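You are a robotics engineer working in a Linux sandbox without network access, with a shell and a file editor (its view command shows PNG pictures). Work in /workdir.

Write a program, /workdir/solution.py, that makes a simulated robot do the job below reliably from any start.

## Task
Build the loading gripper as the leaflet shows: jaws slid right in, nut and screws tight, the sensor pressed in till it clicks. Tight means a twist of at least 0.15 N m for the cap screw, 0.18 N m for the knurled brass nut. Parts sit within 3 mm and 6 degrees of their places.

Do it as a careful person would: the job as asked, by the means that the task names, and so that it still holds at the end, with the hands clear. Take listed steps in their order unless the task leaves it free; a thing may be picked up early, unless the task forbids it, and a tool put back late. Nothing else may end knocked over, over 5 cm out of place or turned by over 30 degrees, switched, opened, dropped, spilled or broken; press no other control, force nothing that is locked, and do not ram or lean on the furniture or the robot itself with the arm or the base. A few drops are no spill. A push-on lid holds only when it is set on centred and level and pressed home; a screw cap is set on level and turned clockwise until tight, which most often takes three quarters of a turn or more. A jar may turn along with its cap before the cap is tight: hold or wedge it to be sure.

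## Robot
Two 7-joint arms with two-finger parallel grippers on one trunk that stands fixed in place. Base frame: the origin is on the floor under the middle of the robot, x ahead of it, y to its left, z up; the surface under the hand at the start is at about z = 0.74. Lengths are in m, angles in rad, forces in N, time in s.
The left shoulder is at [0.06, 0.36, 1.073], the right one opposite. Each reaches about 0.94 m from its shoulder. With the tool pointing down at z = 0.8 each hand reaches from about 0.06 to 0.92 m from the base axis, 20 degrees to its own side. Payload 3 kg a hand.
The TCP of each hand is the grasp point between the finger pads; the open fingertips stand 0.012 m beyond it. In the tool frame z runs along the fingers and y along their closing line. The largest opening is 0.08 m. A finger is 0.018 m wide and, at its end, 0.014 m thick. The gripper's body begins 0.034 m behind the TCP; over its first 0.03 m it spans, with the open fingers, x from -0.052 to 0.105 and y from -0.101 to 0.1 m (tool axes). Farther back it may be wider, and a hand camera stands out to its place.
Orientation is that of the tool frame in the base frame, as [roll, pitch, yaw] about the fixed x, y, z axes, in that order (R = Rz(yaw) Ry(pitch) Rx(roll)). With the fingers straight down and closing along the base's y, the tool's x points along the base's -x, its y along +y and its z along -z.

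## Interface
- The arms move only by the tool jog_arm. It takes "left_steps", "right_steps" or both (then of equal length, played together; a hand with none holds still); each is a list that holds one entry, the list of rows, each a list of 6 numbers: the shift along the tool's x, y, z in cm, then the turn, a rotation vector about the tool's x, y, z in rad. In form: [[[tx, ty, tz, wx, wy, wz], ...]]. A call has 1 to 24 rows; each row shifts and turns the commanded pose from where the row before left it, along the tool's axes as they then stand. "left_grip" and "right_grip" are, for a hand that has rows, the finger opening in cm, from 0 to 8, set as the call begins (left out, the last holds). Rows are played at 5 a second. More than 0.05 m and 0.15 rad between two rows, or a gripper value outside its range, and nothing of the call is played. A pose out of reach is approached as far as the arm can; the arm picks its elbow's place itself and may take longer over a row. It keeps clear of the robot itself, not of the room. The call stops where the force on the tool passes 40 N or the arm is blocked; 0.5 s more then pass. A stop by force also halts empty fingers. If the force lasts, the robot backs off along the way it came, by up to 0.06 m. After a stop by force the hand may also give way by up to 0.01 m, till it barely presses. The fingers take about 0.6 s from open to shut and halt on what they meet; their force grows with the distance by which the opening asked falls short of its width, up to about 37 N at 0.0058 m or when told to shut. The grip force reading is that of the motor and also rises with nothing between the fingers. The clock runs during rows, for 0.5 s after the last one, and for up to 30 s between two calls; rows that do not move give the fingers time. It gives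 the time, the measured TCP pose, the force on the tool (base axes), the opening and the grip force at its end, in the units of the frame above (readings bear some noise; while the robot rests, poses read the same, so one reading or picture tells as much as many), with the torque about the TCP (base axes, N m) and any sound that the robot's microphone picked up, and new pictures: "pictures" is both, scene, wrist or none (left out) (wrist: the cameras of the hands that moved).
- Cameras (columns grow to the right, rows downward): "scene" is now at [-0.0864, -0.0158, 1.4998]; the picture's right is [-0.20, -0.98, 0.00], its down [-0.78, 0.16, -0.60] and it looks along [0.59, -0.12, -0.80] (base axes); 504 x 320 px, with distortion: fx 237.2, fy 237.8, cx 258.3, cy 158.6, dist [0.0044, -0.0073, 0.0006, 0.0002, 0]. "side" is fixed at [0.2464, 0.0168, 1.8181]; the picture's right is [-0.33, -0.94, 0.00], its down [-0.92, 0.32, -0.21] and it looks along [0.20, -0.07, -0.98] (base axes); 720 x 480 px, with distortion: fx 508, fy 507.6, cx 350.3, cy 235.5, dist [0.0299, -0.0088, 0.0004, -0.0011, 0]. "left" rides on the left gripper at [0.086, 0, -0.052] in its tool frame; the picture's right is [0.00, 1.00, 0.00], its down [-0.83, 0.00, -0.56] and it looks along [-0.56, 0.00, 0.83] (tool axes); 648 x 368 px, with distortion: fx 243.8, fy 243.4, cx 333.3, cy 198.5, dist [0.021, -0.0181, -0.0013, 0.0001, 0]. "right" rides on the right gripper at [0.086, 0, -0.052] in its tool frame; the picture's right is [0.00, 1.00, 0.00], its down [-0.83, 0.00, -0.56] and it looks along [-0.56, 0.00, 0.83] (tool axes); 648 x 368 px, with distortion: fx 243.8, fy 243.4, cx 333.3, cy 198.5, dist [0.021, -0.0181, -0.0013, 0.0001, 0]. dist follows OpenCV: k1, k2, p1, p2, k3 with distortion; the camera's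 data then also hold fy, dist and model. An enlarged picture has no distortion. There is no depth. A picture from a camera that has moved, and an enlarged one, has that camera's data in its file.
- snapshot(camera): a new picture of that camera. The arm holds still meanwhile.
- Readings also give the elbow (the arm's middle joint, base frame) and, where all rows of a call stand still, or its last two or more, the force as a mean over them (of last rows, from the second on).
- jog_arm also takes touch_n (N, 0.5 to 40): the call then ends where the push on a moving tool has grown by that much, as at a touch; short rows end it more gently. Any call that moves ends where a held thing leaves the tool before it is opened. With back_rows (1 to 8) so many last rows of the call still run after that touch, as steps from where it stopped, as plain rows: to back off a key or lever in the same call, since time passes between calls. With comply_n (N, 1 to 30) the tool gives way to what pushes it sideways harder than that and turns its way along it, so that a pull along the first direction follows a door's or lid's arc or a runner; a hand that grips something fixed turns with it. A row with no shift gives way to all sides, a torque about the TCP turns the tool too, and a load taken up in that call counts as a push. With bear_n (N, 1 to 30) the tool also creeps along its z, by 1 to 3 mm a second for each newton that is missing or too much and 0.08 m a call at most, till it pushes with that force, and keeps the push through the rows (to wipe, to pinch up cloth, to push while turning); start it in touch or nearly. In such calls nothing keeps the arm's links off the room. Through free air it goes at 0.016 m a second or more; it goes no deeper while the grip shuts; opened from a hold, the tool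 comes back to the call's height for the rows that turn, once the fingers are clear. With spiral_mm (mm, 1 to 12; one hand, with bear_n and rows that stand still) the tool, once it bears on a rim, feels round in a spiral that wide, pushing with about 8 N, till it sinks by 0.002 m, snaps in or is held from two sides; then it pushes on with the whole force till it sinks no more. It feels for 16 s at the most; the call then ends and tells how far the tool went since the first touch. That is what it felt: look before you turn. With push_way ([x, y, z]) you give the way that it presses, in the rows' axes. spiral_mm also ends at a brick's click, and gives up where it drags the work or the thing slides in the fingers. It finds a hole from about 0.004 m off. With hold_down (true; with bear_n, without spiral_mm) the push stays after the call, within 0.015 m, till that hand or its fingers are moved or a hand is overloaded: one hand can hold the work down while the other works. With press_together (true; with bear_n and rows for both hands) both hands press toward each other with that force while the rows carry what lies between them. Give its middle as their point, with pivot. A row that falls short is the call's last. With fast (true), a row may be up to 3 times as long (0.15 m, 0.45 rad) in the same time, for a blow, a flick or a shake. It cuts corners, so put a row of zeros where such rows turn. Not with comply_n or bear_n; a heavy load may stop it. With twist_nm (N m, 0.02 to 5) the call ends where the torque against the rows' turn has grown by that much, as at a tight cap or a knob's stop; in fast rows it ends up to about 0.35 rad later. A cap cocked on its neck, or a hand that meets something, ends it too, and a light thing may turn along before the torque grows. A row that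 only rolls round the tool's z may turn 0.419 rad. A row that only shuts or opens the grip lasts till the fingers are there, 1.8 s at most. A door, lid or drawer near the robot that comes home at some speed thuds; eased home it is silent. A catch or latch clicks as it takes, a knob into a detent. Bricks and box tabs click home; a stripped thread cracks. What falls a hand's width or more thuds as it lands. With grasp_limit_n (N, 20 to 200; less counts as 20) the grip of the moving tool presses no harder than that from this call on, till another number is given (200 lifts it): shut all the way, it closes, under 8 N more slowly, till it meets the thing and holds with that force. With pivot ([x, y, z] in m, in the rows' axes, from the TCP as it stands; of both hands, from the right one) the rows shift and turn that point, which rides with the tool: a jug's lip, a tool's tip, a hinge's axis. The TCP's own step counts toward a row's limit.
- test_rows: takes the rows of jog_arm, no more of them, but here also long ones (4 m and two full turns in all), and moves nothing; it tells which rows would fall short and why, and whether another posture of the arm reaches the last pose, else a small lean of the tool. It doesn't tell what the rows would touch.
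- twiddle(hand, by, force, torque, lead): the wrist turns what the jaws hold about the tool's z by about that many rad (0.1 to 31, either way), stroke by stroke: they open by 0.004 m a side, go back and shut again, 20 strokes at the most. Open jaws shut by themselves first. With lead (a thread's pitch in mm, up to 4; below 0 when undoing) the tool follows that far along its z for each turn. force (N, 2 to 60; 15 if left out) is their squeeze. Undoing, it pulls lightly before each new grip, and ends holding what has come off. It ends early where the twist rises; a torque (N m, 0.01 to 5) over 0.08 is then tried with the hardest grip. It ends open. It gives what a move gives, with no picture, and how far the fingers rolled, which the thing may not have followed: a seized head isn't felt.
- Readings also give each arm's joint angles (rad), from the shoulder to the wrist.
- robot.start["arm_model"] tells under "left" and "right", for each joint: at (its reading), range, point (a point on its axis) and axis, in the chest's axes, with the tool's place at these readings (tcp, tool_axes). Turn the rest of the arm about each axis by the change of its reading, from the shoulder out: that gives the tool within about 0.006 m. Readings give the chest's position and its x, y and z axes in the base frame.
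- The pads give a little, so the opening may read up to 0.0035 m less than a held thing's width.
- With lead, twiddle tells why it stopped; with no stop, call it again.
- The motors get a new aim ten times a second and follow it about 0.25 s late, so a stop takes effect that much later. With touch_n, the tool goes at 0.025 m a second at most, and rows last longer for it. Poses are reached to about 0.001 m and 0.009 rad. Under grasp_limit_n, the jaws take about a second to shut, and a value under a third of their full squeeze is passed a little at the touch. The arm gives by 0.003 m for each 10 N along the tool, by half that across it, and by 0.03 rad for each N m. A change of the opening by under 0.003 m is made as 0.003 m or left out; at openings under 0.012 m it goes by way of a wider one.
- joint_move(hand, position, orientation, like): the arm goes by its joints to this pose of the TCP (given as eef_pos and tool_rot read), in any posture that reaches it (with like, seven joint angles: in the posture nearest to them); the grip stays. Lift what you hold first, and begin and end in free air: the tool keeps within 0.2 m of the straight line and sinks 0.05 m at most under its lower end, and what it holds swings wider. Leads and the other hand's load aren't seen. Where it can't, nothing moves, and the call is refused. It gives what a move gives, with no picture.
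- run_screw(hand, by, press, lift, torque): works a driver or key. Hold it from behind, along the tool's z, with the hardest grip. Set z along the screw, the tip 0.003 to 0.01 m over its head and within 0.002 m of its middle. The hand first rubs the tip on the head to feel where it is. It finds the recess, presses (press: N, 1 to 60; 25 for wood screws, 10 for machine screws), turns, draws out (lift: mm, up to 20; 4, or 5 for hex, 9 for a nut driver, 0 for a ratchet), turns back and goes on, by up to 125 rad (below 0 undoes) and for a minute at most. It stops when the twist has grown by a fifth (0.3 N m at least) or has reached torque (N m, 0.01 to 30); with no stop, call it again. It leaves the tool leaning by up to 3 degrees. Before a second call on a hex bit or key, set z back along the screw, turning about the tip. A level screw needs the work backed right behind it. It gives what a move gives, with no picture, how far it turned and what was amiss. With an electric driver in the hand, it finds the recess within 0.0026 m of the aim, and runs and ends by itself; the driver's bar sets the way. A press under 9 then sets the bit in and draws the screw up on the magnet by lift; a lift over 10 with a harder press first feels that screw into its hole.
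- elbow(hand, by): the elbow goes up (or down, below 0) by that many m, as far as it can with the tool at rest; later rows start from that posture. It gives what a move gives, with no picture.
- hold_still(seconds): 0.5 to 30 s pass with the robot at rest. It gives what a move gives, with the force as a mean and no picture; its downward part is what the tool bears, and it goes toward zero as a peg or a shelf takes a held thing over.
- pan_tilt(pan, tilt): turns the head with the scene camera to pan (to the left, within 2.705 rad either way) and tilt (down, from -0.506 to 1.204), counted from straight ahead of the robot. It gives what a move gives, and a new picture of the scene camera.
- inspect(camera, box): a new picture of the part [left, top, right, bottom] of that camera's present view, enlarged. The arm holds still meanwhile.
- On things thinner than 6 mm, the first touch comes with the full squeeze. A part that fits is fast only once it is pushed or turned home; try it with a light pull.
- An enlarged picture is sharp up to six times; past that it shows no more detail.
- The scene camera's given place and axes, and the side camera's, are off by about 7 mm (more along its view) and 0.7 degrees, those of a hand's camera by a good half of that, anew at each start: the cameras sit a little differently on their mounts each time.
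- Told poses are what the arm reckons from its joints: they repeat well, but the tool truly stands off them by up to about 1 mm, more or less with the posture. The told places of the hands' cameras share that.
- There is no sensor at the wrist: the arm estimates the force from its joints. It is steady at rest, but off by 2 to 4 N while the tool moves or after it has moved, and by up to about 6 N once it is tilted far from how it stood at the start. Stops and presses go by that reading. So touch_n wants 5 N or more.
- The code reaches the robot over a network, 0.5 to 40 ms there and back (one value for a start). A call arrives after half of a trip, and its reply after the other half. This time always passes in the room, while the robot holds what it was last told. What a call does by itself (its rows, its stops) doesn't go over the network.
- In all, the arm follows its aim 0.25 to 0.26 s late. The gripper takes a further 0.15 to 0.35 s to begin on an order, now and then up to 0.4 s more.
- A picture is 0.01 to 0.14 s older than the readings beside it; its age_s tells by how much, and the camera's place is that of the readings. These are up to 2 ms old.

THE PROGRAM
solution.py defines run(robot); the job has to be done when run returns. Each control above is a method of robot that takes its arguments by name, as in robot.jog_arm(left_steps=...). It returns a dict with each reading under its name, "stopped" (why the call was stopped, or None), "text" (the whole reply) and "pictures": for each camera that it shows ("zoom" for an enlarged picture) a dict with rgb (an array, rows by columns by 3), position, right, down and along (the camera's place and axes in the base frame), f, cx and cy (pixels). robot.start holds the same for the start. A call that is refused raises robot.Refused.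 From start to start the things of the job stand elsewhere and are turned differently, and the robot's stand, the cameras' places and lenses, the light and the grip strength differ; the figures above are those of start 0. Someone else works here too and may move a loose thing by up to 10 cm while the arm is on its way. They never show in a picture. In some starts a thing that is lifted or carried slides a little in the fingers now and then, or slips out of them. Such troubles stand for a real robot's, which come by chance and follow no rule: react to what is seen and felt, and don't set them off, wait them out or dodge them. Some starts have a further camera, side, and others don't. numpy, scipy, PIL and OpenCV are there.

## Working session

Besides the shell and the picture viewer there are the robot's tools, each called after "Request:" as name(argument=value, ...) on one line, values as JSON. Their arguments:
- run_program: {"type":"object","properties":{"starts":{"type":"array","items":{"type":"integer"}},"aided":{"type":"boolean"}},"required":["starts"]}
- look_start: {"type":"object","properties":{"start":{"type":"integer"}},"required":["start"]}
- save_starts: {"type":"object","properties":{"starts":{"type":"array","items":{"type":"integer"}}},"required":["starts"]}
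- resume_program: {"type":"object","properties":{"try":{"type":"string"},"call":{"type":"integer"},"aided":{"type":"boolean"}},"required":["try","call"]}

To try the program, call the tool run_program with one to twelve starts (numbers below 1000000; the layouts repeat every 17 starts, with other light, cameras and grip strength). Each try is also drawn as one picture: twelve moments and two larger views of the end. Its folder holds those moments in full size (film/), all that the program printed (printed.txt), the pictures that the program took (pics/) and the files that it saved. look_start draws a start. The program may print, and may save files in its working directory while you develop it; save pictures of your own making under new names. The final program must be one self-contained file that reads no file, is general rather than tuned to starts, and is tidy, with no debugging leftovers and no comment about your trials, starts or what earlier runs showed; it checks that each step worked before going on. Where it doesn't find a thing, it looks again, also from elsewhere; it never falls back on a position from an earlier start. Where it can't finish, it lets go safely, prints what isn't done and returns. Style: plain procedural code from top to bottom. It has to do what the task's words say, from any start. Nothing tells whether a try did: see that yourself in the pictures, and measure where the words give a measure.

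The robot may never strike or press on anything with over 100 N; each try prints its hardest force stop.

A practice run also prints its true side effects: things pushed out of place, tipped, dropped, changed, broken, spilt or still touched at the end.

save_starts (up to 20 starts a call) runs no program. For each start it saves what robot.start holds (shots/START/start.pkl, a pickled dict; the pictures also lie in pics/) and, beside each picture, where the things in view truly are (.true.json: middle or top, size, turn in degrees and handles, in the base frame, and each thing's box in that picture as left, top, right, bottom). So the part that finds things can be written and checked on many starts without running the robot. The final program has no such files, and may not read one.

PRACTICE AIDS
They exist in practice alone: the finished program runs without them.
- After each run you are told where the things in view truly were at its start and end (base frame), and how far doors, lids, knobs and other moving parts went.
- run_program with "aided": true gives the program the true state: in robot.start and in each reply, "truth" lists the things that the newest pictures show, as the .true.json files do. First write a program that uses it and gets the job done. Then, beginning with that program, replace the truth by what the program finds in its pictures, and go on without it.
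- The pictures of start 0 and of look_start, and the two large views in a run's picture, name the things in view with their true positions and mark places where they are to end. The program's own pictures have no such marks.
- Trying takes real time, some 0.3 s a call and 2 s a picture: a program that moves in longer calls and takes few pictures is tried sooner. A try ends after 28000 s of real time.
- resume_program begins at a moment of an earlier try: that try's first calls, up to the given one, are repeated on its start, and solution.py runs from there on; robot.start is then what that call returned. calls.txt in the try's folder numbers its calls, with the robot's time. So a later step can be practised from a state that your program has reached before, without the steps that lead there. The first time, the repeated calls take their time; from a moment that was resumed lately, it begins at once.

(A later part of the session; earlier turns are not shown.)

```bash
cd /workdir; cat src/50_look.py
```

```text
# ---------------------------------------------------------------- looking round

WIDE = (130, 35, 535, 265)
SURVEY = [('left', 0.66, 0.25, 12), ('left', 0.47, 0.25, 22), ('right', 0.47, -0.25, 22), ('right', 0.66, -0.25, 12),
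          ('right', 0.6, 0.0, 18)]
SECOND_SURVEY = [('left', 0.42, 0.05, 24), ('left', 0.7, 0.1, 25), ('left', 0.56, 0.42, 22), ('right', 0.72, -0.1, 25),
                 ('right', 0.56, -0.42, 22), ('right', 0.38, -0.15, 20)]
# Turn and lean (degrees) of the hand, and how far it stands before and over the body.
BODY_VIEWS = [(-75, 0, 0, 0.14), (20, 30, 0.04, 0.2), (30, 0, 0, 0.12), (115, 0, 0, 0.14), (160, -18, 0.05, 0.15),
              (75, 10, 0.01, 0.15), (-25, 15, 0.02, 0.15), (0, 5, 0.01, 0.17)]


def things_of(*kinds, at=None):
    return [thing for thing in state['things'] if thing['kind'] in kinds and at in (None, thing['at'])]


def pose_of(kind):
    return things_of(kind)[0]['pose']


def forget(thing):
    """Notes a thing as lost, with all that stands in it."""
    inside = [other for other in state['things'] if other['at'] == thing['kind']]
    kinds = ['stand with key'] if thing['kind'] == 'stand' and inside else [one['kind'] for one in [thing] + inside]
    state['things'] = [other for other in state['things'] if other is not thing and other['at'] != thing['kind']]
    state['lost'] += [{'kind': kind, 'near': middle_of(thing), 'sought': False} for kind in kinds]
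    if 'score' in thing:
        state['doubted'].append(middle_of(thing))


def missing():
    return [kind for kind in KINDS if any(lost['kind'] == kind for lost in state['lost'])]


def screens(view, *without):
    """All that may hide something in this picture, but for the given things."""
    if 'fingers' not in view:
        view['fingers'] = hand_solid(view)
    return [view['fingers']] + [(SHAPES[thing['kind']], where(thing, view)) for thing in state['things']
                                if not any(thing is one for one in without)]


def where(thing, view):
    """The thing's pose; if the picture's hand holds it, as it was when the picture was taken."""
    held = state['held'].get(view['hand'])
    return view['tool'] @ held[1] if held and held[0] is thing else thing['pose']


def overview(stations):
    views = []
    for hand, x, y, pitch in stations:
        try:
            poses = np.array([shift(x - back, y, state['table'] + 0.37) @ turn(Y * (pitch * DEG - 2.4 * back)) @ DOWN
                              for back in np.arange(0, 0.17, 0.04)])
            travel(hand, poses[np.argmax(postures(hand, poses)[1] > 0.05)])
            views.append(photograph(hand, WIDE))
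        except Trouble as trouble:
            print(f'One view is left out: {trouble}.')
            state['aim'] = {hand: tool(hand) for hand in HANDS}
    return views


def fit_body(view, chuck):
    """The body's pose and the share of its edges that were found, in a picture whose camera is only roughly known."""
    shape, others, (right, down, along) = SHAPES['chuck'], screens(view, chuck), view['camera'][:3, :3].T
    starts = [scan(view, shape, shift(*along * depth * MM) @ chuck['pose'], 17 * MM, (right, down), others, False) for depth in range(-12, 13, 4)]
    poses = [fit_pose(view, shape, start, [4 * MM] * 3 + [0.015] * 3, others, 4 * MM)[0] for start in best_of(starts, 3)]
    return max((fit_pose(view, shape, pose, [3 * MM] * 3 + [0.01] * 3, others, 2 * MM) for pose in poses), key=lambda fit: fit[1])


def calibrate(hand, chuck):
    """Looks at the body from several sides and finds from that how the camera sits on the hand."""
    corners, views = SHAPES['chuck']['corners'], []
    facing = np.arctan2(chuck['pose'][1, 3] - 0.36 * SIDE[hand], chuck['pose'][0, 3])
    for yaw, tilt, back, up in BODY_VIEWS:
        pose = shift(*chuck['pose'][:3, 3]) @ turn(Z * facing) @ shift(-back, 0, up) @ turn(-Z * SIDE[hand] * yaw * DEG) \
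            @ turn(Y * tilt * DEG) @ DOWN
        if len(views) < 5 and postures(hand, pose[None])[1][0] > 0.05:
            travel(hand, pose)
            view = zoom_on(hand, apply(chuck['pose'], corners[corners[:, 2] > -1 * MM]), 2 * MM)
            seen, share = fit_body(view, chuck)
            note('  body view', gap(chuck['pose'], seen) / MM, round(share, 2))
            if share > 0.58:
                views.append((view, inv(view['camera']) @ seen @ shift(z=15 * MM)))
    if len(views) < 3:
        raise Trouble(f'the {hand} hand sees too little of the body')
    mount, body = state['mount'][hand], placed(chuck['pose'], [*chuck['pose'][:2, 3], state['table'] + CHUCK_FLOOR])

    def misses(x):
        return np.concatenate([gap(body @ nudge(x[:6]) @ shift(z=15 * MM), view['tool'] @ mount @ nudge(x[6:]) @ seen)
                               / ([0.2 * MM] * 3 + [0.002] * 3) for view, seen in views]
                              + [x / [20 * MM, 20 * MM, 0.7 * MM, 0.004, 0.004, 0.05, 4 * MM, 4 * MM, 4 * MM, 0.01, 0.01, 0.01]])
    x = least_squares(misses, np.zeros(12), loss='soft_l1', x_scale=1e-3).x
    x = least_squares(misses, x, loss='cauchy', f_scale=2, x_scale=1e-3).x
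    note('calibrate', hand, x / MM, misses(x)[:-12].reshape(-1, 6).std(0), len(views))
    if np.sum(np.abs(misses(x)[:-12]).reshape(-1, 6).max(1) < 5) < 3 or abs(x[2]) > 4 * MM:
        raise Trouble(f'the {hand} hand\'s pictures of the body do not agree')
    state['mount'][hand], chuck['pose'] = mount @ nudge(x[6:]), body @ nudge(x[:6])
    return [view for view, _ in views]


def adopt(finds):
    """Takes the best of these finds for things, as long as one of their kind is lost."""
    for find in finds:  # a closer look has not borne out earlier finds at these places
        find['score'] -= 0.1 * sum(np.linalg.norm(middle_of(find) - place) < 0.04 for place in state['doubted'])
    for find in sorted(finds, key=lambda find: -find['score']):
        near = np.linalg.norm((middle_of(find) - pose_of('chuck')[:3, 3])[:2]) < 0.62
        apart = all(overlap(find, thing) < 0.15 or find['at'] == thing['kind'] for thing in state['things'] if thing['at'] != 'hand')
        if near and apart and find['score'] > 0.45 and find['kind'] in missing():
            note('found', find['kind'], middle_of(find), round(heading(find['pose']) / DEG), round(find['score'], 2))
            state['lost'].pop([lost['kind'] for lost in state['lost']].index(find['kind']))
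            state['things'].append(find)
            if find['kind'] == 'stand with key':
                find['kind'], state['key at first'] = 'stand', raised(find['pose'], KEY_SEAT * MM)
                state['things'].append({'kind': 'key', 'pose': state['key at first'], 'at': 'stand'})


def take_stock(views, any_face=False):
    """Finds the things that are missing, the bigger and plainer kinds first."""
    for kinds in (['rack', 'stand with key', 'key', 'finger'], ['buffer', 'sensor', 'ring', 'nut', 'star', 'stand'], ['jaw'], ['screw']):
        kinds, finds = [kind for kind in kinds if kind in missing()], []
        for view in views if kinds else ():
            finds += [find for find in search(view, kinds, screens(view), any_face) if find['kind'] in kinds]
            for rack in things_of('rack') if {'sensor', 'screw'} & set(kinds) else ():
                finds += [find for find in search_rack(view, rack['pose'], screens(view)) if find['kind'] in kinds]
            for stand in things_of('stand') if 'key' in kinds else ():
                finds += search_stand(view, stand['pose'], screens(view))
        adopt(finds)


def stations_round(point):
    """Places from which to see what lies round this point."""
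    x, y = np.clip(point[:2], (0.36, -0.55), (0.78, 0.55))
    near, far = HANDS if y > 0 else HANDS[::-1]
    return [(near, x, y, 20), (far if abs(y) < 0.2 else near, x - 0.05, y - 0.12 * SIDE[near], 20), (near, x - 0.08, y + 0.1 * SIDE[near], 10)]


def floor_behind(view, pixel, without=None):
    """The height of what the ray through this pixel comes down on."""
    points = np.array([sight(view, pixel, state['table'] + height) for height in np.arange(0.11, -0.003, -0.002)])
    room = headroom(relief(without)[2:3], points[:, None])[:, 0]
    return (points[:, 2] - room)[np.argmax(room <= 0)]


def look_closer(hand, kind, point, thing=None):
    """Makes out in an enlarged picture how a thing of this kind lies at that point: flat on the table, or else on or against another."""
    view = zoom_on(hand, point[None], 1.8 * SHAPES[kind]['radius'])
    pixel, others = project(view, point), screens(view, thing)
    score, pose = match(view, kind, pixel, FACES[kind], others)
    find = {'kind': kind, 'pose': pose, 'score': score, 'at': 'table', 'propped': False}
    for floor in {state['table'], floor_behind(view, pixel, thing)} if score < 0.7 else ():
        score, pose = match(view, kind, pixel, any_faces(kind), others, floor)
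        note('  propped', kind, floor, round(score, 2))
        if score - 0.1 > find['score']:
            find.update(pose=pose, score=score - 0.1, propped=True)
    note('closer', kind, middle_of(find), round(find['score'], 2), find['propped'])
    show(view, SHAPES[kind], find['pose'], others)
    return find


def look_aloft(kind, near):
    """Looks for a lost thing on and against the others round the place where it was lost."""
    for station in stations_round(near):
        for view in overview([station]) if kind in missing() else ():
            keep(f'look{state["calls"]}', [view])
            for pixel in patches(view, kind, near, screens(view)):
                if kind in missing():
                    adopt([look_closer(station[0], kind, sight(view, pixel, floor_behind(view, pixel) + 5 * MM))])


def look_again(thoroughly):
    """Looks for the lost things where they last were and, if asked, everywhere else."""
    stations = [station for lost in state['lost'] if not lost['sought'] for station in stations_round(lost['near'])]
    for lost in state['lost']:
        lost['sought'] = True
    for station in stations + (SECOND_SURVEY + SURVEY) * thoroughly:
        if state['lost']:
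            views, known = overview([station]), len(state['things'])
            take_stock(views, any_face=True)
            keep(f'look{state["calls"]}', views)
            for thing in state['things'][known:]:
                if thing['at'] == 'table' and thing['kind'] in HOLDS:
                    find = look_closer(station[0], thing['kind'], middle_of(thing), thing)
                    thing.update(find if find['score'] > 0.45 else {})
    for lost in list(state['lost']) if thoroughly else ():
        if lost['near'] is not None and lost['kind'] in HOLDS:
            look_aloft(lost['kind'], lost['near'])


def survey():
    """Finds the body, calibrates the cameras on it, and finds everything else."""
    views, finds = [], []
    for stations in (SURVEY, SECOND_SURVEY):
        if not finds:
            views += overview(stations)
            finds = [find for view in views for find in search(view, ['chuck'], [], least=0.3)]
    if not finds:
        raise Trouble('the body is nowhere to be seen')
    chuck = dict(max(finds, key=lambda find: find['score']), at='fixed')
    leaflet = {'kind': 'leaflet', 'pose': find_leaflet(views, chuck['pose']), 'at': 'fixed'}
    state['things'] = [chuck, leaflet]
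    close = calibrate('right', chuck) + calibrate('left', chuck)
    for view in views + close:
        view['camera'] = view['tool'] @ state['mount'][view['hand']]
    holder = find_holder(views[-1:] + close, chuck['pose'])
    state['things'] += [{'kind': kind, 'pose': holder, 'at': 'fixed'} for kind in ('holder', 'plate')]
    state['lost'] = [lost for lost in state['lost'] if lost['kind'] != 'chuck']
    keep('survey', (views, close))
    take_stock(views)
    take_stock(views, any_face=True)
    look_again(thoroughly=True)
```

```bash
cd /workdir; cat src/55_plan.py
```

```text
# ---------------------------------------------------------------- choosing hand and grip

# Ways to hold each kind: a point on it (mm), the closing line, the width there (mm), the angles (degrees) about that line
# at which the hand may come (above 0: camera uppermost), the places on the pads (x, z in mm) for that point, and a cost.
LEANS, ALL_ROUND = (0, -15, 15, -30, 30, -45, 45), range(-180, 180, 15)
DEEP, TIP = [(0, 4), (0, 7)], [(0, 7), (-4.5, 7.5), (4.5, 7.5)]
HOLDS = {'ring': [((0, 0, 17), Y, 32, LEANS, DEEP, 0), ((0, 0, 12), Y, 32, range(-60, 61, 15), DEEP, 0.5)],
         'buffer': [((0, 0, 7.5), Y, 26, range(-60, 61, 15), [(0, 5.5)] + TIP, 0)],
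         'nut': [((0, 0, 6.5), Y, 26.6, range(-60, 61, 15), TIP, 0)],
         'star': [((0, 0, 9.5), Y, 24, (0,), [(0, 8)], 0), ((0, 0, 10), Y, 24, LEANS[1:5], [(-4, 9), (4, 9)], 1.5),
                  ((30, 0, 2.5), Y, 9.6, ALL_ROUND, [(0, 10), (-7, 10), (7, 10)], 2)],
         'jaw': [((0, 0, 22), Y, 18.1, LEANS, [(0, 6)] + TIP[1:], 0), ((12, 0, 22), Y, 18.1, LEANS, [(0, 6)] + TIP[1:], 0.4),
                 ((-12, 0, 22), Y, 18.1, LEANS[:1], [(0, 6)], 0.8), ((0, 0, 15), X, 52, ALL_ROUND, TIP, 1)],
         'finger': [((-21.5, 0, 36), Y, 22, range(-75, 76, 15), DEEP[:1], 0), ((4, 0, 5.5), Y, 22, LEANS, TIP, 0.5),
                    ((-21.5, 0, 18), Y, 22, ALL_ROUND, TIP, 1), ((-3, 0, 5), X, 46, ALL_ROUND, TIP, 1)],
         'screw': [((0, 0, 21), Y, 13, np.arange(-180, 180, 7.5), [(0, 9), (-3, 9), (3, 9), (-5, 9), (5, 9)], 0),
                   ((0, 0, 12.8), (-0.164, 0, 0.986), 26.2, LEANS[:5], [(0, 8.7), (-5, 9.5), (5, 9.5)], 1)],
         'sensor': [((0, 0, 37), Y, 16, np.arange(-112.5, 113, 7.5), [(0, 3)] + TIP, 0),
                    ((0, 0, 23), Z, 46, LEANS[:5], [(0, 7), (-5, 8), (5, 8)], 1.5)],
         'key': [((0, 0, 95.4), Y, 17.8, (0, -12, -24), [(0, 3)], 0), ((0, 0, 95.4), X, 71.6, (0, 15, 30, 75, 90), [(0, 5.5), (0, 8)], 3),
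                 ((0, 0, 66), X, 5.9, ALL_ROUND, TIP + [(-5, 9), (5, 9)], 4), ((16, 0, 95.4), Z, 19.6, ALL_ROUND, [(0, 5.5)], 2),
                 ((-16, 0, 95.4), Z, 19.6, ALL_ROUND, [(0, 5.5)], 2)]}
PLAY = 5 * MM  # between each open finger and the thing
SPINS = [turn(Z * angle * DEG) for angle in range(0, 360, 15)]


def grip_table(grips):
    return dict(zip(('pose', 'width', 'cost'), map(np.array, zip(*grips))))


def make_grips(kind):
    """Tool poses in the thing's axes that leave the thing itself clear of the hand."""
    grips, shape = [], SHAPES[kind]
    cloud = np.vstack([shape['edges'][:, :3], shape['corners']])
    for point, line, width, angles, spots, cost in HOLDS[kind]:
        line = unit(np.array(line, float))
        square = -Z if abs(line[2]) < 0.5 else np.cross(line, Y)
        boxes = np.array(finger_boxes((width + 0.7) * MM, width * MM + 2 * PLAY) + HAND_BOXES) * MM
        for angle in angles:
            for closing in (line, -line):
                axes, coming = shift(*np.array(point) * MM), apply(turn(closing * angle * DEG), square)
                axes[:3, :3] = np.c_[np.cross(closing, coming), closing, coming]
                for x, z in spots:
                    pose = axes @ shift(-x * MM, 0, -z * MM)
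                    local = apply(inv(pose), cloud)[:, None]
                    if not ((local > boxes[..., 0]) & (local < boxes[..., 1])).all(2).any():
                        grips.append((pose, width * MM, cost + 0.05 * abs(x) + 0.03 * z))
    return grip_table(grips)


GRIPS = {kind: make_grips(kind) for kind in HOLDS}


def rough_grip(pose, cloud):
    """Centres the fingers on the points of a thing between them. Returns the tool pose, the width and a cost, or None."""
    x, y, z = apply(inv(pose), cloud).T
    share = np.mean((np.abs(x) < 8 * MM) & (z > -6 * MM) & (z < 11 * MM))
    if share < 0.035:
        return None
    between = (np.abs(x) < 11 * MM) & (z < 14 * MM)
    low, high = y[between].min(), y[between].max()
    behind, palm = np.c_[x, y - (low + high) / 2, z][z < -29 * MM, None], np.array(HAND_BOXES) * MM
    if high - low > 0.066 or ((behind > palm[..., 0] - 3 * MM) & (behind < palm[..., 1] + 3 * MM)).all(2).any():
        return None
    touched = between & (y < low + 1 * MM), between & (y > high - 1 * MM)
    wedge = abs(sum(x[side].mean() for side in touched))  # it would be squeezed out
    shallow = max(z[side].min() for side in touched)  # a finger would ride over it
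    askew = high - low - np.ptp(y[between][np.argsort(np.abs(x[between] - x[between].mean()))[:between.sum() // 3]])  # it would spin
    cost = 0.5 / share ** 0.5 + 60 * abs(x.mean()) + 40 * (high - low) + 150 * askew + 500 * (max(0, wedge - 8 * MM) + max(0, shallow - 6 * MM))
    return pose @ shift(y=(low + high) / 2), np.ceil((high - low) / (2 * MM)) * 2 * MM, cost


def rough_grips(thing):
    """Ways to pinch whatever part of a thing is at hand: good enough to take it out of a tight place."""
    shape, grips = SHAPES[thing['kind']], []
    cloud = apply(thing['pose'], np.vstack([shape['cloud'], shape['edges'][::4, :3]]))
    for tilt in np.arange(-30, 61, 10) * DEG:
        lowest = state['table'] + 12 * MM * np.cos(tilt) + 9 * MM * abs(np.sin(tilt))
        for height in np.arange(lowest + 1.5 * MM, cloud[:, 2].max() + 9 * MM, 4 * MM):
            for yaw in np.arange(0, 360, 10) * DEG:
                axes, leaning = shift(*cloud.mean(0)[:2], height) @ turn(Z * yaw), turn(Y * tilt) @ DOWN
                grips += [rough_grip(axes @ shift(along * MM) @ leaning, cloud) for along in range(-20, 21, 5)]
    return grip_table([(inv(thing['pose']) @ pose, width, cost) for pose, width, cost in filter(None, grips)])


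def alike(kind, pose):
    """All the poses in which the thing looks and works the same."""
    period = KINDS[kind][2]
    if period:
        return [pose @ turn(Z * angle * DEG) for angle in range(0, 360, period)]
    if abs(pose[2, 2]) < 0.9:
        pose = pose @ turn(Z * np.arctan2(pose[2, 1], pose[2, 0]))
    flipped = [pose @ shift(z=2 * SHAPES[kind]['middle'][2]) @ turn(X * np.pi)] if kind in ('ring', 'buffer', 'nut') else []
    return [one @ spin for one in [pose] + flipped for spin in SPINS]


def site(poses, lifts=(0,), **more):
    """A place where a thing is taken or left.

    lifts: heights over it (mm) at which the thing may be let go; sweep: other poses, relative to the thing's, that the hand
    passes there; tilt: how far the hand may lean; centred: whether the thing's axis has to be the tool's; on: the thing that takes it;
    entry: how far it goes into or over that; above: from how much higher the two are measured; at: what it then counts as;
    cost: how much other places are preferred."""
    return {'poses': np.array(poses), 'lifts': lifts, 'sweep': [np.eye(4)], 'tilt': 77 * DEG, 'centred': False, 'above': 0.045, 'cost': 0, **more}


def crowding(poses, widths, reliefs):
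    """A cost for how near the hand comes to other things in each pose; endless where it would touch."""
    if len(poses) > 300:  # in portions, to spare memory
        return np.concatenate([crowding(poses[i:i + 300], widths[i:i + 300], reliefs) for i in range(0, len(poses), 300)])
    costs = np.zeros(len(poses))
    for width in set(widths):
        rows = np.flatnonzero(widths == width)
        fingers = headroom(reliefs, carried(poses[rows], box_points(finger_boxes(width, width + 2 * PLAY), 3))) > 0.45 * MM
        costs[rows] = np.array([np.inf, 2, 0.8, 0.25, 0])[fingers.sum(1)]
    rows = np.flatnonzero(np.isfinite(costs))
    palm = headroom(reliefs[1:], carried(poses[rows], PALM_POINTS))
    costs[rows] += np.where(palm[:, 0] < 0.5 * MM, np.inf, np.clip(1 - palm[:, 1] / (8 * MM), 0, 2) + 0.4 * (palm[:, 2] < 8 * MM))
    return costs


def hover_over(pose):
    return raised(pose, max(0.06, state['table'] + 0.19 - pose[2, 3]))


def rate(grips, place, reliefs, hands=HANDS):
    """For each hand and grip: the cost of holding the thing at that place, the thing's pose then, and the joint angles."""
    count, tools = len(grips['pose']), place['poses'][:, None] @ grips['pose']
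    fit = (tools[..., 2, 2] < -np.cos(place['tilt'])) & (np.abs(tools[..., 2, 1]) < 0.2)
    if 'entry' in place:  # the camera has to see where the thing is to go
        under = -Z * (place['entry'] + place['above']) - grips['pose'][:, :3, 3]
        fit &= np.sum(under * grips['pose'][:, :3, 0], axis=1) < state['mount']['left'][0, 3]
    if place['centred']:
        aside = np.linalg.norm(np.cross(grips['pose'][:, :3, 3], grips['pose'][:, :3, 2]), axis=1)
        fit &= (grips['pose'][:, 2, 2] < -np.cos(3 * DEG)) & (aside < 2.5 * MM)
    ways, rows = np.nonzero(fit)
    poses, costs = place['poses'][ways], np.full(len(rows), np.inf)
    for lift in place['lifts']:
        todo = np.flatnonzero(~np.isfinite(costs))
        poses[todo] = raised(place['poses'][ways[todo]], lift * MM)
        costs[todo] = 0.08 * lift + np.max([crowding(poses[todo] @ step @ grips['pose'][rows[todo]], grips['width'][rows[todo]],
                                                     reliefs) for step in place['sweep']], axis=0)
    tilts = np.arccos(np.clip(-tools[ways, rows, 2, 2], -1, 1))
    costs += place['cost'] + grips['cost'][rows] / 2 + 0.5 * tilts + 1.1 * tilts ** 2
    best = {'cost': np.full((2, count), np.inf), 'pose': np.zeros((2, count, 4, 4)), 'joints': np.zeros((2, count, 7)), 'site': place}
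    for h, hand in enumerate(HANDS):
        free = np.flatnonzero(np.isfinite(costs))
        if hand not in hands or not len(free):
            continue
        held = grips['pose'][rows[free]]
        joints, margin = postures(hand, poses[free] @ held)
        margin = np.minimum(margin, postures(hand, np.array([*map(hover_over, poses[free] @ held)]), joints, 14)[1])
        swept = joints
        for step in place['sweep'][1:]:
            swept, left = postures(hand, poses[free] @ step @ held, swept, 16)
            margin = np.minimum(margin, left)
        margin[headroom(reliefs[-1:], arm_points(hand, joints))[:, 0] < 0] = -1
        margin[np.linalg.norm((poses[free] - parking(HANDS[1 - h]))[:, :2, 3], axis=1) < 0.26] = -1
        total = np.where(margin < 0.06, np.inf, costs[free] + 3 * np.maximum(0.45 - margin, 0) + 0.08 * np.abs(joints[:, 6] + 0.8))
        for i in np.argsort(-total):
            best['cost'][h, rows[free[i]]], best['pose'][h, rows[free[i]]] = total[i], poses[free[i]]
            best['joints'][h, rows[free[i]]] = joints[i]
    return best


def stand_sites(spins=SPINS[:1]):
    if not things_of('stand'):
        raise Trouble('the key\'s stand is nowhere to be seen')
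    pose = placed(state['key at first'], apply(pose_of('stand'), Z * KEY_SEAT * MM))
    return [site([pose @ spin for spin in spins], (0.5,), on=things_of('stand')[0], at='stand', entry=(40 - KEY_SEAT) * MM)]


def upright_sites(thing):
    """The free holes in which the thing can be stood up, to be taken anew."""
    if thing['kind'] == 'key':
        return stand_sites(SPINS) if things_of('stand') and thing['at'] != 'stand' else []
    if thing['kind'] not in ('screw', 'sensor') or thing['at'] == 'rack':
        return []
    return [site(alike(thing['kind'], seat), (0.5, 4, 7, 9, 11), on=rack, at='rack', entry=(RACK_TOP * MM + state['table'] - seat[2, 3]))
            for rack in things_of('rack') for seat in rack_seats(thing['kind'], rack['pose'])
            if all(np.linalg.norm((other['pose'] - seat)[:2, 3]) > 10 * MM for other in things_of('screw', 'sensor', at='rack'))]


def open_spot(aim, radius, reliefs):
    """A place on the table before the body with room for a thing of that radius, near the aim."""
    room = cv2.distanceTransform(np.uint8(reliefs[0] == 0), cv2.DIST_L2, 3) * MM
    grid = np.stack(np.meshgrid(np.arange(-0.19, 0.03, 0.01), np.arange(-0.32, 0.33, 0.01)), -1).reshape(-1, 2) + pose_of('chuck')[:2, 3]
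    room = room[tuple(np.int32((grid - RELIEF_CORNER) / MM).T)] - radius
    return grid[np.argmax(np.minimum(room, 0.06) - 0.2 * np.linalg.norm(grid - aim, axis=1))]


def laying_down(kind, grips):
    """For each grip the best of the leaning hands for laying the thing on its usual face: a cost, the lean, the tool's height."""
    leans = np.array([turn(Y * tilt * DEG) @ DOWN for tilt in range(-45, 76, 5)])
    downs = -leans[:, 2, :3] @ grips[:, :3, :3].transpose(0, 2, 1)
    faces = [apply(turn(rotvec(pose)), unit(np.array(FACES[kind][0], float))) for pose in alike(kind, np.eye(4))]
    amiss = np.arccos(np.clip([(down @ np.transpose(faces)).max(1) for down in downs], -1, 1))
    thing = np.array([(down @ SHAPES[kind]['corners'].T).max(1) for down in downs]) - np.sum(downs * grips[:, None, :3, 3], axis=2)
    hand = (-leans[:, 2, :3] @ np.vstack([PALM_POINTS + (0, 0, 4 * MM), box_points(finger_boxes(0, 0), 99)]).T).max(1) + 1 * MM
    costs = 5 * amiss + 60 * np.maximum(hand - thing, 0)
    return costs.min(1), leans[costs.argmin(1)], hand[costs.argmin(1)]


def leg_to(rating, grips, h, g):
    return {'hand': HANDS[h], 'grip': grips['pose'][g], 'width': grips['width'][g], 'site': rating['site'],
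            'to': rating['pose'][h, g], 'to joints': rating['joints'][h, g]}


def leg_from(rating, thing, h, g):
    return {'thing': thing, 'from': rating['pose'][h, g], 'from joints': rating['joints'][h, g]}


def first_cost(thing, grips, reliefs):
    """The rating of the grips where the thing lies; a hand at rest and a grip that has been tried cost more."""
    start = rate(grips, site(alike(thing['kind'], thing['pose']) if grips is GRIPS[thing['kind']] else [thing['pose']]), reliefs)
    start['cost'] += [[0.3 * (np.linalg.norm(gap(tool(hand), parking(hand))[:3]) < 0.05)] for hand in HANDS]
    for hand, tried in thing.get('tried', []):
        start['cost'][HANDS.index(hand)] += 1.5 * (np.linalg.norm((grips['pose'] - tried)[:, :3, :3], axis=(1, 2)) < 0.5)
    return start


def plan(thing, goals, holes):
    """The first leg of the cheapest way to a goal, directly or by way of one of these holes; or None."""
    grips, reliefs = GRIPS[thing['kind']], relief(thing)
    start = first_cost(thing, grips, reliefs)
    if not np.isfinite(start['cost'].min()) or len(thing.get('tried', [])) > 3:
        return None
    ends = [rate(grips, place, reliefs) for place in goals + holes]
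    togo = [0.0] * len(goals) + [3 + min(np.min(hole['cost'] + end['cost']) for end in ends[:len(goals)]) for hole in ends[len(goals):]]
    totals = np.array([start['cost'] + end['cost'] + rest for end, rest in zip(ends, togo)])
    i, h, g = np.unravel_index(totals.argmin(), totals.shape)
    if np.isfinite(totals.min()):
        return {**leg_to(ends[i], grips, h, g), **leg_from(start, thing, h, g), 'cost': totals.min()}


def choose_leg(kind, goals):
    """The first leg for whichever loose thing of this kind is the easiest to bring to a goal, or None."""
    for enough in (6, np.inf):
        legs = [plan(thing, goals, upright_sites(thing) if enough > 6 else []) for thing in things_of(kind) if thing['at'] != 'fitted']
        leg = min(filter(None, legs), key=lambda leg: leg['cost'], default=None)
        if leg and leg['cost'] < enough:
            note('plan', kind, leg['hand'], 'to', leg['site']['at'], round(leg['cost'], 2), middle_of(leg['thing']),
                 'tilts', [round(np.arccos(min(1, -(leg[e] @ leg['grip'])[2, 2])) / DEG) for e in ('from', 'to')], 'grip', leg['grip'][:3, 3] / MM)
            return leg


def clearing_leg(kind):
    """How to pinch a thing of this kind that lies too badly for a proper grip, or else a part that is in its way."""
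    wanted = [middle_of(thing) for thing in things_of(kind) if thing['at'] in ('table', 'rack')]
    parts = [(np.linalg.norm(middle_of(thing) - point), thing) for thing in things_of(*GRIPS, at='table') + things_of(kind, at='rack') for point in wanted]
    for apart, thing in sorted(parts, key=lambda pair: pair[0]):
        if apart < 0.12:
            grips = rough_grips(thing)
            start = first_cost(thing, grips, relief(thing))
            costs = start['cost'] + laying_down(thing['kind'], grips['pose'])[0]
            h, g = np.unravel_index(costs.argmin(), costs.shape)
            if np.isfinite(costs.min()):
                note('clearing', thing['kind'], HANDS[h], round(start['cost'][h, g], 2), round(costs.min(), 2), middle_of(thing), grips['width'][g],
                     round(np.arccos(min(1, -(thing['pose'] @ grips['pose'][g])[2, 2])) / DEG), np.isfinite(start['cost']).sum())
                return {**leg_to(start, grips, h, g), **leg_from(start, thing, h, g), 'rough': True}
    raise Trouble(f'no hand can take a {kind} to its place')


def onward_leg(hand, goals):
    """The leg for a thing as it sits in the hand: to a goal, else to a hole from which it can be taken anew; or None."""
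    thing, hold = state['held'][hand]
    grips, reliefs = grip_table([(inv(hold), reading(hand, 'width') + 0.5 * MM, 0)]), relief()
    for places in (goals, upright_sites(thing)):
        best = min((rate(grips, place, reliefs, [hand]) for place in places), key=lambda rating: rating['cost'].min(), default=None)
        if best and np.isfinite(best['cost'].min()):
            note('onward', thing['kind'], hand, 'to', best['site']['at'], round(best['cost'].min(), 2))
            return leg_to(best, grips, HANDS.index(hand), 0)


def go_over(poses, height, width=0.0, without=None, hands=HANDS, **more):
    """Takes the hand that does it most easily to that height over one of these tool poses. Returns the hand and the pose."""
    rating = rate(grip_table([(np.eye(4), width, 0)]), site(poses, **more), relief(without), hands)
    costs = rating['cost'][:, 0] + [0.5 * (np.linalg.norm(gap(tool(hand), parking(hand))[:3]) < 0.05) for hand in HANDS]
    if not np.isfinite(costs.min()):
        raise Trouble('no hand can get there')
    h = costs.argmin()
    travel(HANDS[h], raised(rating['pose'][h, 0], height), rating['joints'][h, 0])
    return HANDS[h], rating['pose'][h, 0]
```

```bash
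cd /workdir; cat src/60_carry.py
```

```text
# ---------------------------------------------------------------- measuring from near by

def close_up(hand, thing, margin=8 * MM, pose=None):
    return zoom_on(hand, apply(thing['pose'] if pose is None else pose, SHAPES[thing['kind']]['corners']), margin)


def follow(things, old, new):
    """Moves things along with something whose pose has changed."""
    for thing in things:
        thing['pose'] = squared(new @ inv(old) @ thing['pose'])


def resight_body(hand):
    """Measures the body afresh with this hand's camera; all that sits on it follows."""
    chuck, shape = things_of('chuck')[0], SHAPES['chuck']
    view = zoom_on(hand, apply(chuck['pose'], shape['corners'][shape['corners'][:, 2] > -1 * MM]), 0)
    seen, share = fit_pose(view, shape, chuck['pose'], [1 * MM, 1 * MM, 1 * MM, 1e-5, 1e-5, 0.005], screens(view, chuck), 2.5 * MM)
    note('  body', gap(chuck['pose'], seen) / MM, round(share, 2))
    if share > 0.35:
        follow(things_of('chuck', 'holder', 'plate') + things_of(*KINDS, at='fitted'), chuck['pose'], seen)
    return seen


def still_there(view, thing):
    shape, others = SHAPES[thing['kind']], screens(view, thing)
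    if shown_share(view, shape, thing['pose'], others) < 0.85:
        return True
    starts = (thing['pose'], scan(view, shape, thing['pose'], 7 * MM, others=others)[1])
    return any(likeness(view, shape, settle(view, shape, start, others), others) > 0.25 for start in starts)


def review(hand):
    """Looks whether the loose things near the hand are still where they were."""
    view = photograph(hand, WIDE)
    near = [thing for thing in state['things'] if thing['at'] == 'table' and np.linalg.norm((thing['pose'] - tool(hand))[:2, 3]) < 0.22]
    gone = [thing for thing in near if not still_there(view, thing) and not still_there(close_up(hand, thing, 15 * MM), thing)]
    for thing in gone:
        show(view, SHAPES[thing['kind']], thing['pose'])
        forget(thing)
    if gone:
        raise Trouble(f'the {gone[0]["kind"]} has been moved')


def sight_loose(hand, thing):
    """Measures a loose thing. Returns the move that leads from its old pose to the new."""
    view, shape = close_up(hand, thing), SHAPES[thing['kind']]
    others, propped = screens(view, thing), thing.get('propped')
    starts = [thing['pose'], scan(view, shape, thing['pose'], 6 * MM, others=others, coloured=False)[1]]
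    poses = [settle(view, shape, settle(view, shape, start, others, 3 * MM, propped), others, 1 * MM, propped) for start in starts]
    score, seen = max(((edge_share(view, shape, pose, others), pose) for pose in poses), key=lambda pair: pair[0])
    if abs(seen[2, 2]) > 0.99:
        seen = unspun(thing['kind'], seen, thing['pose'])
    note('  sight', thing['kind'], gap(thing['pose'], seen) / MM, round(score, 2))
    show(view, shape, seen, others)
    if score < 0.35:
        forget(next((base for base in things_of(thing['at'])), thing))
        raise Trouble(f'the {thing["kind"]} is not where it was')
    change, thing['pose'] = seen @ inv(thing['pose']), seen
    if score > 0.6:
        thing.pop('score', None)
    return change


def fit_held(view, shape, pose, others):
    """The score and pose of a thing that may have slid and turned between the pads; the least change is the likeliest."""
    pads = view['tool'] @ shift(z=7 * MM)

    def rated(start):
        seen = fit_pose(view, shape, start, [2 * MM, 0.3 * MM, 2 * MM, 0.01, 0.06, 0.01], others, 1 * MM, pads)[0]
        slide = gap(pads, seen @ inv(pose) @ pads)
        return edge_share(view, shape, seen, others) - 8 * np.linalg.norm(slide[:3]) - 0.3 * np.linalg.norm(slide[3:]), seen
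    best = rated(pose)
    for angles, reach in (([0], 4 * MM), (range(-30, 31, 3), 9 * MM)):
        if best[0] < 0.8 or len(angles) == 1:
            tried = [scan(view, shape, pads @ turn(Y * angle * DEG) @ inv(pads) @ pose, reach, pads[:3, [0, 2]].T, others, False) for angle in angles]
            best = max([best] + [rated(start) for start in best_of(tried, 4)], key=lambda pair: pair[0])
    return best


def sight_held(hand):
    """Measures how the held thing sits in the fingers."""
    thing, hold = state['held'][hand]
    shape = SHAPES[thing['kind']]
    view = close_up(hand, thing, 7 * MM, tool(hand) @ hold)
    score, seen = fit_held(view, shape, view['tool'] @ hold, screens(view, thing))
    seen = unspun(thing['kind'], seen, view['tool'] @ hold)
    note('  held', gap(view['tool'] @ shift(z=7 * MM), seen @ inv(hold) @ shift(z=7 * MM)) / MM, round(score, 2), reading(hand, 'width') / MM)
    show(view, shape, seen, screens(view, thing))
    if score < 0.35:
        thing['puts'] = np.inf
        raise Trouble(f'it is not clear how the {thing["kind"]} sits in the fingers')
    state['held'][hand] = (thing, inv(view['tool']) @ seen)


def riders(thing):
    """The jaw, finger and screw that slide in a slot together with this one of them."""
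    body = pose_of('chuck')[:3, 3]
    return [other for other in things_of('jaw', 'finger', 'screw', at='fitted')
            if unit((other['pose'][:3, 3] - body)[:2]) @ unit((thing['pose'][:3, 3] - body)[:2]) > 0]


def sight_slider(hand, thing):
    """Measures a jaw, or the finger on it, wherever along its slot it stands; its riders follow. Returns its pose."""
    group, shape, old = riders(thing), SHAPES[thing['kind']], thing['pose']
    for slides in ([0], range(-12, 25, 3)):
        view = zoom_on(hand, np.vstack([apply(old @ shift(x * MM), shape['corners']) for x in slides]), 5 * MM)
        tried = []
        for x in slides:
            start = old @ shift(x * MM)
            others = screens(view, *group) + [(other, start @ inv(old) @ at) for other, at in solids_of(group) if at is not old]
            seen = fit_pose(view, shape, start, [1 * MM, 1 * MM, 0.3 * MM, 0.002, 0.002, 0.02], others, 2 * MM)[0]
            tried.append((edge_share(view, shape, seen, others), seen))
        score, seen = max(tried, key=lambda pair: pair[0])
        note('  slider', thing['kind'], gap(old, seen) / MM, round(score, 2))
        show(view, shape, seen, others)
        if score > 0.7 and np.linalg.norm(gap(old, seen)[:3]) < 2 * MM:
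            break
    if score < 0.4:
        raise Trouble(f'the {thing["kind"]} is not to be seen in its place')
    follow(group, old, levelled(seen, old))
    return seen


def sight_base(hand, base):
    """Measures the thing that is to take the held one. Returns its pose."""
    if base['at'] in ('fixed', 'fitted'):
        seen = resight_body(hand)
        if base['kind'] != 'holder':
            return seen if base['kind'] == 'chuck' else sight_slider(hand, base)
    view = close_up(hand, base, 5 * MM)
    shape, others, loose = SHAPES[base['kind']], screens(view, base), base['at'] == 'table'
    if shown_share(view, shape, base['pose'], others) < 0.15:
        return base['pose']
    starts = [base['pose'], scan(view, shape, base['pose'], 5 * MM, others=others, coloured=False)[1]]
    poses = [fit_pose(view, shape, start, [1 * MM, 1 * MM, (1 if loose else 0.3) * MM, 0.002, 0.002, 0.02], others, 2 * MM)[0]
             for start in starts]
    score, seen = max(((edge_share(view, shape, pose, others) - 0.05 * i, pose) for i, pose in enumerate(poses)), key=lambda pair: pair[0])
    note('  base', base['kind'], gap(base['pose'], seen) / MM, round(score, 2))
    show(view, shape, seen, others)
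    if score < 0.3:
        if loose:
            forget(base)
        raise Trouble(f'the {base["kind"]} is not where it was')
    base['pose'] = levelled(seen, base['pose'])
    return seen


def sight_fitted(hand, thing):
    """Measures a thing on the body. Returns its pose and how well that agrees with the picture."""
    resight_body(hand)
    view, shape = close_up(hand, thing, 10 * MM), SHAPES[thing['kind']]
    others, outward = screens(view, thing), unit(np.cross(Z, thing['pose'][:3, 1]))
    starts = [thing['pose'], scan(view, shape, thing['pose'], 9 * MM, (outward, Z), others, False)[1]]
    poses = [unspun(thing['kind'], fit_pose(view, shape, start, [2 * MM] * 3 + [0.01, 0.01, 0.1], others, 2.5 * MM)[0], start)
             for start in starts]
    score, seen = max(((edge_share(view, shape, pose, others) - 0.08 * i, pose) for i, pose in enumerate(poses)), key=lambda pair: pair[0])
    note('  fitted', thing['kind'], gap(thing['pose'], seen) / MM, round(score, 2))
    show(view, shape, seen, others)
    return seen, score


def look_at(thing):
    """Brings a camera to look at a thing on the body from outside. Returns the hand."""
    point = middle_of(thing)
    out = point - pose_of('chuck')[:3, 3]
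    yaws = np.arctan2(out[1], out[0]) + np.pi + np.arange(-30, 31, 15) * DEG if np.linalg.norm(out[:2]) > 0.02 else np.arange(12) * 30 * DEG
    height = max(point[2] + 0.08, pose_of('chuck')[2, 3] + 0.115)
    hand = go_over([shift(*point[:2], height) @ turn(Z * yaw) @ DOWN for yaw in yaws], 0, 0.06)[0]
    if reading(hand, 'width') < 0.055:
        grip(hand, 0.06)
    return hand


def sits(thing, seen, score):
    off = gap(thing['pose'], seen)
    return score > 0.35 and np.linalg.norm(off[:2]) < 2.2 * MM and abs(off[2]) < 2.5 * MM and np.linalg.norm(off[3:]) < 5 * DEG


def confirm(hand, thing):
    """Checks that a thing that has been fitted sits in its place; if not, it counts as loose again."""
    seen, score = sight_fitted(hand, thing)
    if not sits(thing, seen, score):
        seen, score = sight_fitted(look_at(thing), thing)
    if sits(thing, seen, score) or (thing['kind'] == 'jaw' and score > 0.35 and abs(gap(thing['pose'], seen)[2]) < 2.5 * MM):
        thing['pose'] = levelled(seen, thing['pose'])
        return
    thing.update(pose=seen, at='table')
    if score < 0.5:
        forget(thing)
    raise Trouble(f'the {thing["kind"]} does not sit in its place')


# ---------------------------------------------------------------- taking and leaving things

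def arrive(hand, target, speed=0.1, **options):
    """A straight move in free air."""
    for _ in range(3):
        reply = move(hand, target, speed, **options)
        if reply['stopped']:
            raise Trouble(f'the {hand} hand met something: {reply["stopped"]}')
        miss = gap(tool(hand), target)
        note('  arrive', _, miss / MM)
        if np.linalg.norm(miss[:3]) < 1.1 * MM + speed / 100 and np.linalg.norm(miss[3:]) < 0.011:
            return
        state['aim'][hand] = tool(hand)
        options.pop('opening', None)
    if np.linalg.norm(miss[:3]) > 2.5 * MM:
        raise Trouble(f'the {hand} hand cannot get there')


def creep(hand, target, speed, force=8.0):
    """A slow straight move that ends at a touch. Returns how far the hand stayed short of the target.

    The force reading drifts as the arm moves, so a touch counts only if the hand is held up a second time."""
    for _ in range(2):
        reply = move(hand, target, speed, touch_n=force)
        short = np.linalg.norm(gap(tool(hand), target)[:3])
        note('  creep', gap(tool(hand), target) / MM, reading(hand, 'force'), (reply['stopped'] or '')[:60])
        if not reply['stopped'] or short < 2 * MM:
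            break
        speed = min(speed, 0.006)
    return short


def grip(hand, opening, squeeze=200):
    jog(hand, [STILL], opening, grasp_limit_n=squeeze)
    return float(reading(hand, 'width'))


def take(leg):
    thing, hand, pose = leg['thing'], leg['hand'], leg['from']
    thing.setdefault('tried', []).append((hand, leg['grip']))
    travel(hand, hover_over(pose @ leg['grip']), leg['from joints'])
    if reading(hand, 'width') < 0.055:
        grip(hand, 0.06)
    review(hand)
    pose = sight_loose(hand, thing) @ pose
    tip = apply(pose @ leg['grip'], [(x, 0, 12 * MM) for x in (-9 * MM, 9 * MM)])[:, 2].min()
    over = apply(pose, SHAPES[thing['kind']]['corners'])[:, 2].max() + 8 * MM - tip
    arrive(hand, raised(pose @ leg['grip'], over), 0.15, opening=leg['width'] + 2 * PLAY)
    pose = sight_loose(hand, thing) @ pose
    grasp = pose @ leg['grip']
    arrive(hand, raised(grasp, over - 4 * MM), 0.03)
    if creep(hand, raised(grasp, 3 * MM), 0.025) > 2 * MM or creep(hand, grasp, 0.005) > 2 * MM:
        raise Trouble(f'the fingers came down on something by the {thing["kind"]}')
    aside = gap(tool(hand), grasp)[:3] * [1, 0, 1]
    width = grip(hand, 0, 20 if thing['kind'] == 'buffer' else 200)
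    note('  grip', width / MM, reading(hand, 'grip_force'), reading(hand, 'force'))
    if not (2.5 * MM if 'rough' in leg else leg['width'] - 4 * MM) < width < leg['width'] + 1.5 * MM:
        raise Trouble(f'the fingers missed the {thing["kind"]}')
    state['held'][hand] = (thing, shift(*aside) @ inv(leg['grip']))
    thing.update(at='hand', propped=False, puts=np.inf if 'rough' in leg else 0)
    lifted = raised(grasp, 0.02)
    jog(hand, rows_to(state['aim'][hand], lifted, 0.035) + rows_to(lifted, hover_over(grasp), 0.1))


def let_go(hand, pose, at):
    """Opens the fingers on a thing that then rests at this pose, and draws the hand up."""
    thing = state['held'].pop(hand)[0]
    thing.update(pose=pose, at=at)
    grip(hand, reading(hand, 'width') + 2 * PLAY + 1 * MM)
    move(hand, raised(tool(hand), 0.02), 0.05)
    move(hand, hover_over(tool(hand)), 0.15, opening=0.06)


def has_slid(leg):
    slide = gap(np.eye(4), shift(z=-7 * MM) @ state['held'][leg['hand']][1] @ leg['grip'] @ shift(z=7 * MM))
    return np.linalg.norm(slide[:3]) > 2 * MM or np.linalg.norm(slide[3:]) > 4 * DEG


def check_hold(leg):
    sight_held(leg['hand'])
    if has_slid(leg):
        raise Trouble(f'the {state["held"][leg["hand"]][0]["kind"]} has slid in the fingers')


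def bring(leg):
    """Carries the held thing over its place and measures both. Returns the thing's pose for letting go, and at rest."""
    hand, place = leg['hand'], leg['site']
    local, lift = inv(place['on']['pose']) @ leg['to'], leg['to'][2, 3] - place['poses'][0][2, 3]
    travel(hand, raised(leg['to'] @ leg['grip'], max(place['entry'] - lift, 0) + place['above']), leg['to joints'])
    base = sight_base(hand, place['on'])
    check_hold(leg)
    return base @ local, raised(base @ local, -lift)


def downward(hand):
    return (-tool(hand)[2, :3]).tolist()


def enter(hand, mouth, depth):
    """Takes the held thing that far into or over what takes it, feeling for the way if it lands on the rim.

    mouth is the tool's pose when the two just meet. Returns the sideways shift that the tool was led by."""
    arrive(hand, raised(mouth, 2.5 * MM), 0.04)
    if creep(hand, raised(mouth, -depth), 0.005, 8) > depth - 2.5 * MM:
        reply = jog(hand, [STILL] * 3, bear_n=9, spiral_mm=3.5, push_way=downward(hand))
        note('  spiral', (tool(hand) - mouth)[:3, 3] / MM, reply['text'].splitlines()[-1])
        if mouth[2, 3] - tool(hand)[2, 3] < 2.5 * MM:
            raise Trouble('it does not go in')
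    aside = (tool(hand) - mouth)[:2, 3]
    return shift(*aside * (np.linalg.norm(aside) > 0.7 * MM))


def lower(leg):
    """Sets the held thing down or puts it over or into what takes it."""
    hand, (pose, rest) = leg['hand'], bring(leg)
    back = inv(state['held'][hand][1])
    mouth, end = raised(rest, leg['site']['entry']) @ back, pose @ back
    way = mouth[2, 3] - end[2, 3]
    if way > 4 * MM:
        end = enter(hand, mouth, min(way, 6 * MM)) @ end
    else:
        arrive(hand, raised(end, 4 * MM), 0.04)
    if way > 12 * MM and creep(hand, raised(end, 3 * MM), 0.02, 12) > 3 * MM:
        raise Trouble('it does not go down')
    if tool(hand)[2, 3] > end[2, 3] + 0.5 * MM and creep(hand, end, 0.005, 8) > 2.5 * MM:
        raise Trouble('it does not go home')
    let_go(hand, rest, leg['site']['at'])


def put_down(hand):
    """Lays the held thing on an open part of the table by touch, as near to its usual face as can be, and each time turned anew."""
    thing, hold = state['held'][hand]
    shape, (_, (leaning,), (height,)) = SHAPES[thing['kind']], laying_down(thing['kind'], inv(hold)[None])
    spot = [*open_spot((0.47, 0.15 * SIDE[hand]), shape['radius'], relief()), state['table'] + height]
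    above = np.linalg.norm(apply(hold, shape['corners']), axis=1).max() + 0.02
    state['spin'] += 137 * DEG
    poses = [placed(turn(Z * state['spin']) @ spin @ leaning, spot) for spin in SPINS]
    options = {'width': float(reading(hand, 'width')), 'hands': [hand], 'lifts': (0, 2, 5, 10, 20)}
    try:
        pose = go_over(poses[:8], above, **options)[1]
    except Trouble:
        pose = go_over(poses, above, **options)[1]
    note('put down', thing['kind'], pose[:3, 3], pose[:3, 2], (pose @ hold)[2, :3])
    creep(hand, pose, 0.012, 6)
    let_go(hand, tool(hand) @ hold, 'table')
    forget(thing)


def lift_clear(hand):
    """Draws a hand straight up from whatever it was doing; it lets go of what is held fast."""
    state['aim'][hand] = start = tool(hand)
    thing, hold = state['held'].get(hand, (None, np.eye(4)))
    if min(start[2, 3], (start @ hold)[2, 3] + 0.03) > state['table'] + 0.165:
        return
    if thing and creep(hand, raised(start, 0.025), 0.015, 12) > 5 * MM and tool(hand)[2, 3] < start[2, 3] + 0.01:
        move(hand, start, 0.02)
        let_go(hand, start @ hold, 'table')
        return
    if not thing and reading(hand, 'grip_force') > 10 and reading(hand, 'width') > 2.5 * MM:
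        grip(hand, reading(hand, 'width') + 2 * PLAY)
    move(hand, hover_over(tool(hand)), 0.08)


def persist(tries, step, *arguments):
    """Does a step; after a trouble it lifts the hands, looks for what is lost and has another go."""
    for attempt in range(tries):
        try:
            for hand in HANDS if attempt else ():
                lift_clear(hand)
            look_again(thoroughly=False)
            return step(*arguments)
        except Trouble as trouble:
            print(f'Trouble: {trouble}.')
            note('TROUBLE', trouble)
    raise Trouble(f'{tries} goes have failed')


def pick_up(kind, goals):
    """Takes a thing of this kind, or one that is in its way. Returns the leg if the thing sits in the hand as planned."""
    look_again(thoroughly=False)
    if all(thing['at'] == 'fitted' for thing in things_of(kind)):
        look_again(thoroughly=True)
    if all(thing['at'] == 'fitted' for thing in things_of(kind)):
        raise Trouble(f'a {kind} is nowhere to be seen')
    leg = choose_leg(kind, goals) or clearing_leg(kind)
    take(leg)
    if 'rough' not in leg:
        sight_held(leg['hand'])
        return None if has_slid(leg) else leg


def go_on_with(hand, kind, goals):
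    """The next leg for the thing in this hand; if there is none, or too many have failed, the thing is put down."""
    thing = state['held'][hand][0]
    if thing['puts'] < 5:
        sight_held(hand)
        leg = onward_leg(hand, goals if thing['puts'] < 3 and thing['kind'] == kind else [])
        if leg:
            return leg
    put_down(hand)


def carry(kind, places, put):
    """Takes a thing of this kind to one of its places, by way of others if it has to be taken anew, and fits it by put."""
    for _ in range(9):
        goals = places()
        leg = go_on_with(*state['held'], kind, goals) if state['held'] else pick_up(kind, goals)
        if not leg:
            continue
        thing = state['held'][leg['hand']][0]
        thing['puts'] += 1
        if any(leg['site'] is goal for goal in goals):
            put(leg)
            if thing['at'] == 'fitted':
                confirm(leg['hand'], thing)
            elif thing['at'] == 'stand':
                sight_loose(leg['hand'], thing)
            thing.update(puts=0, tried=[])
            return
        lower(leg)
    raise Trouble(f'the {kind} does not get to its place')
```

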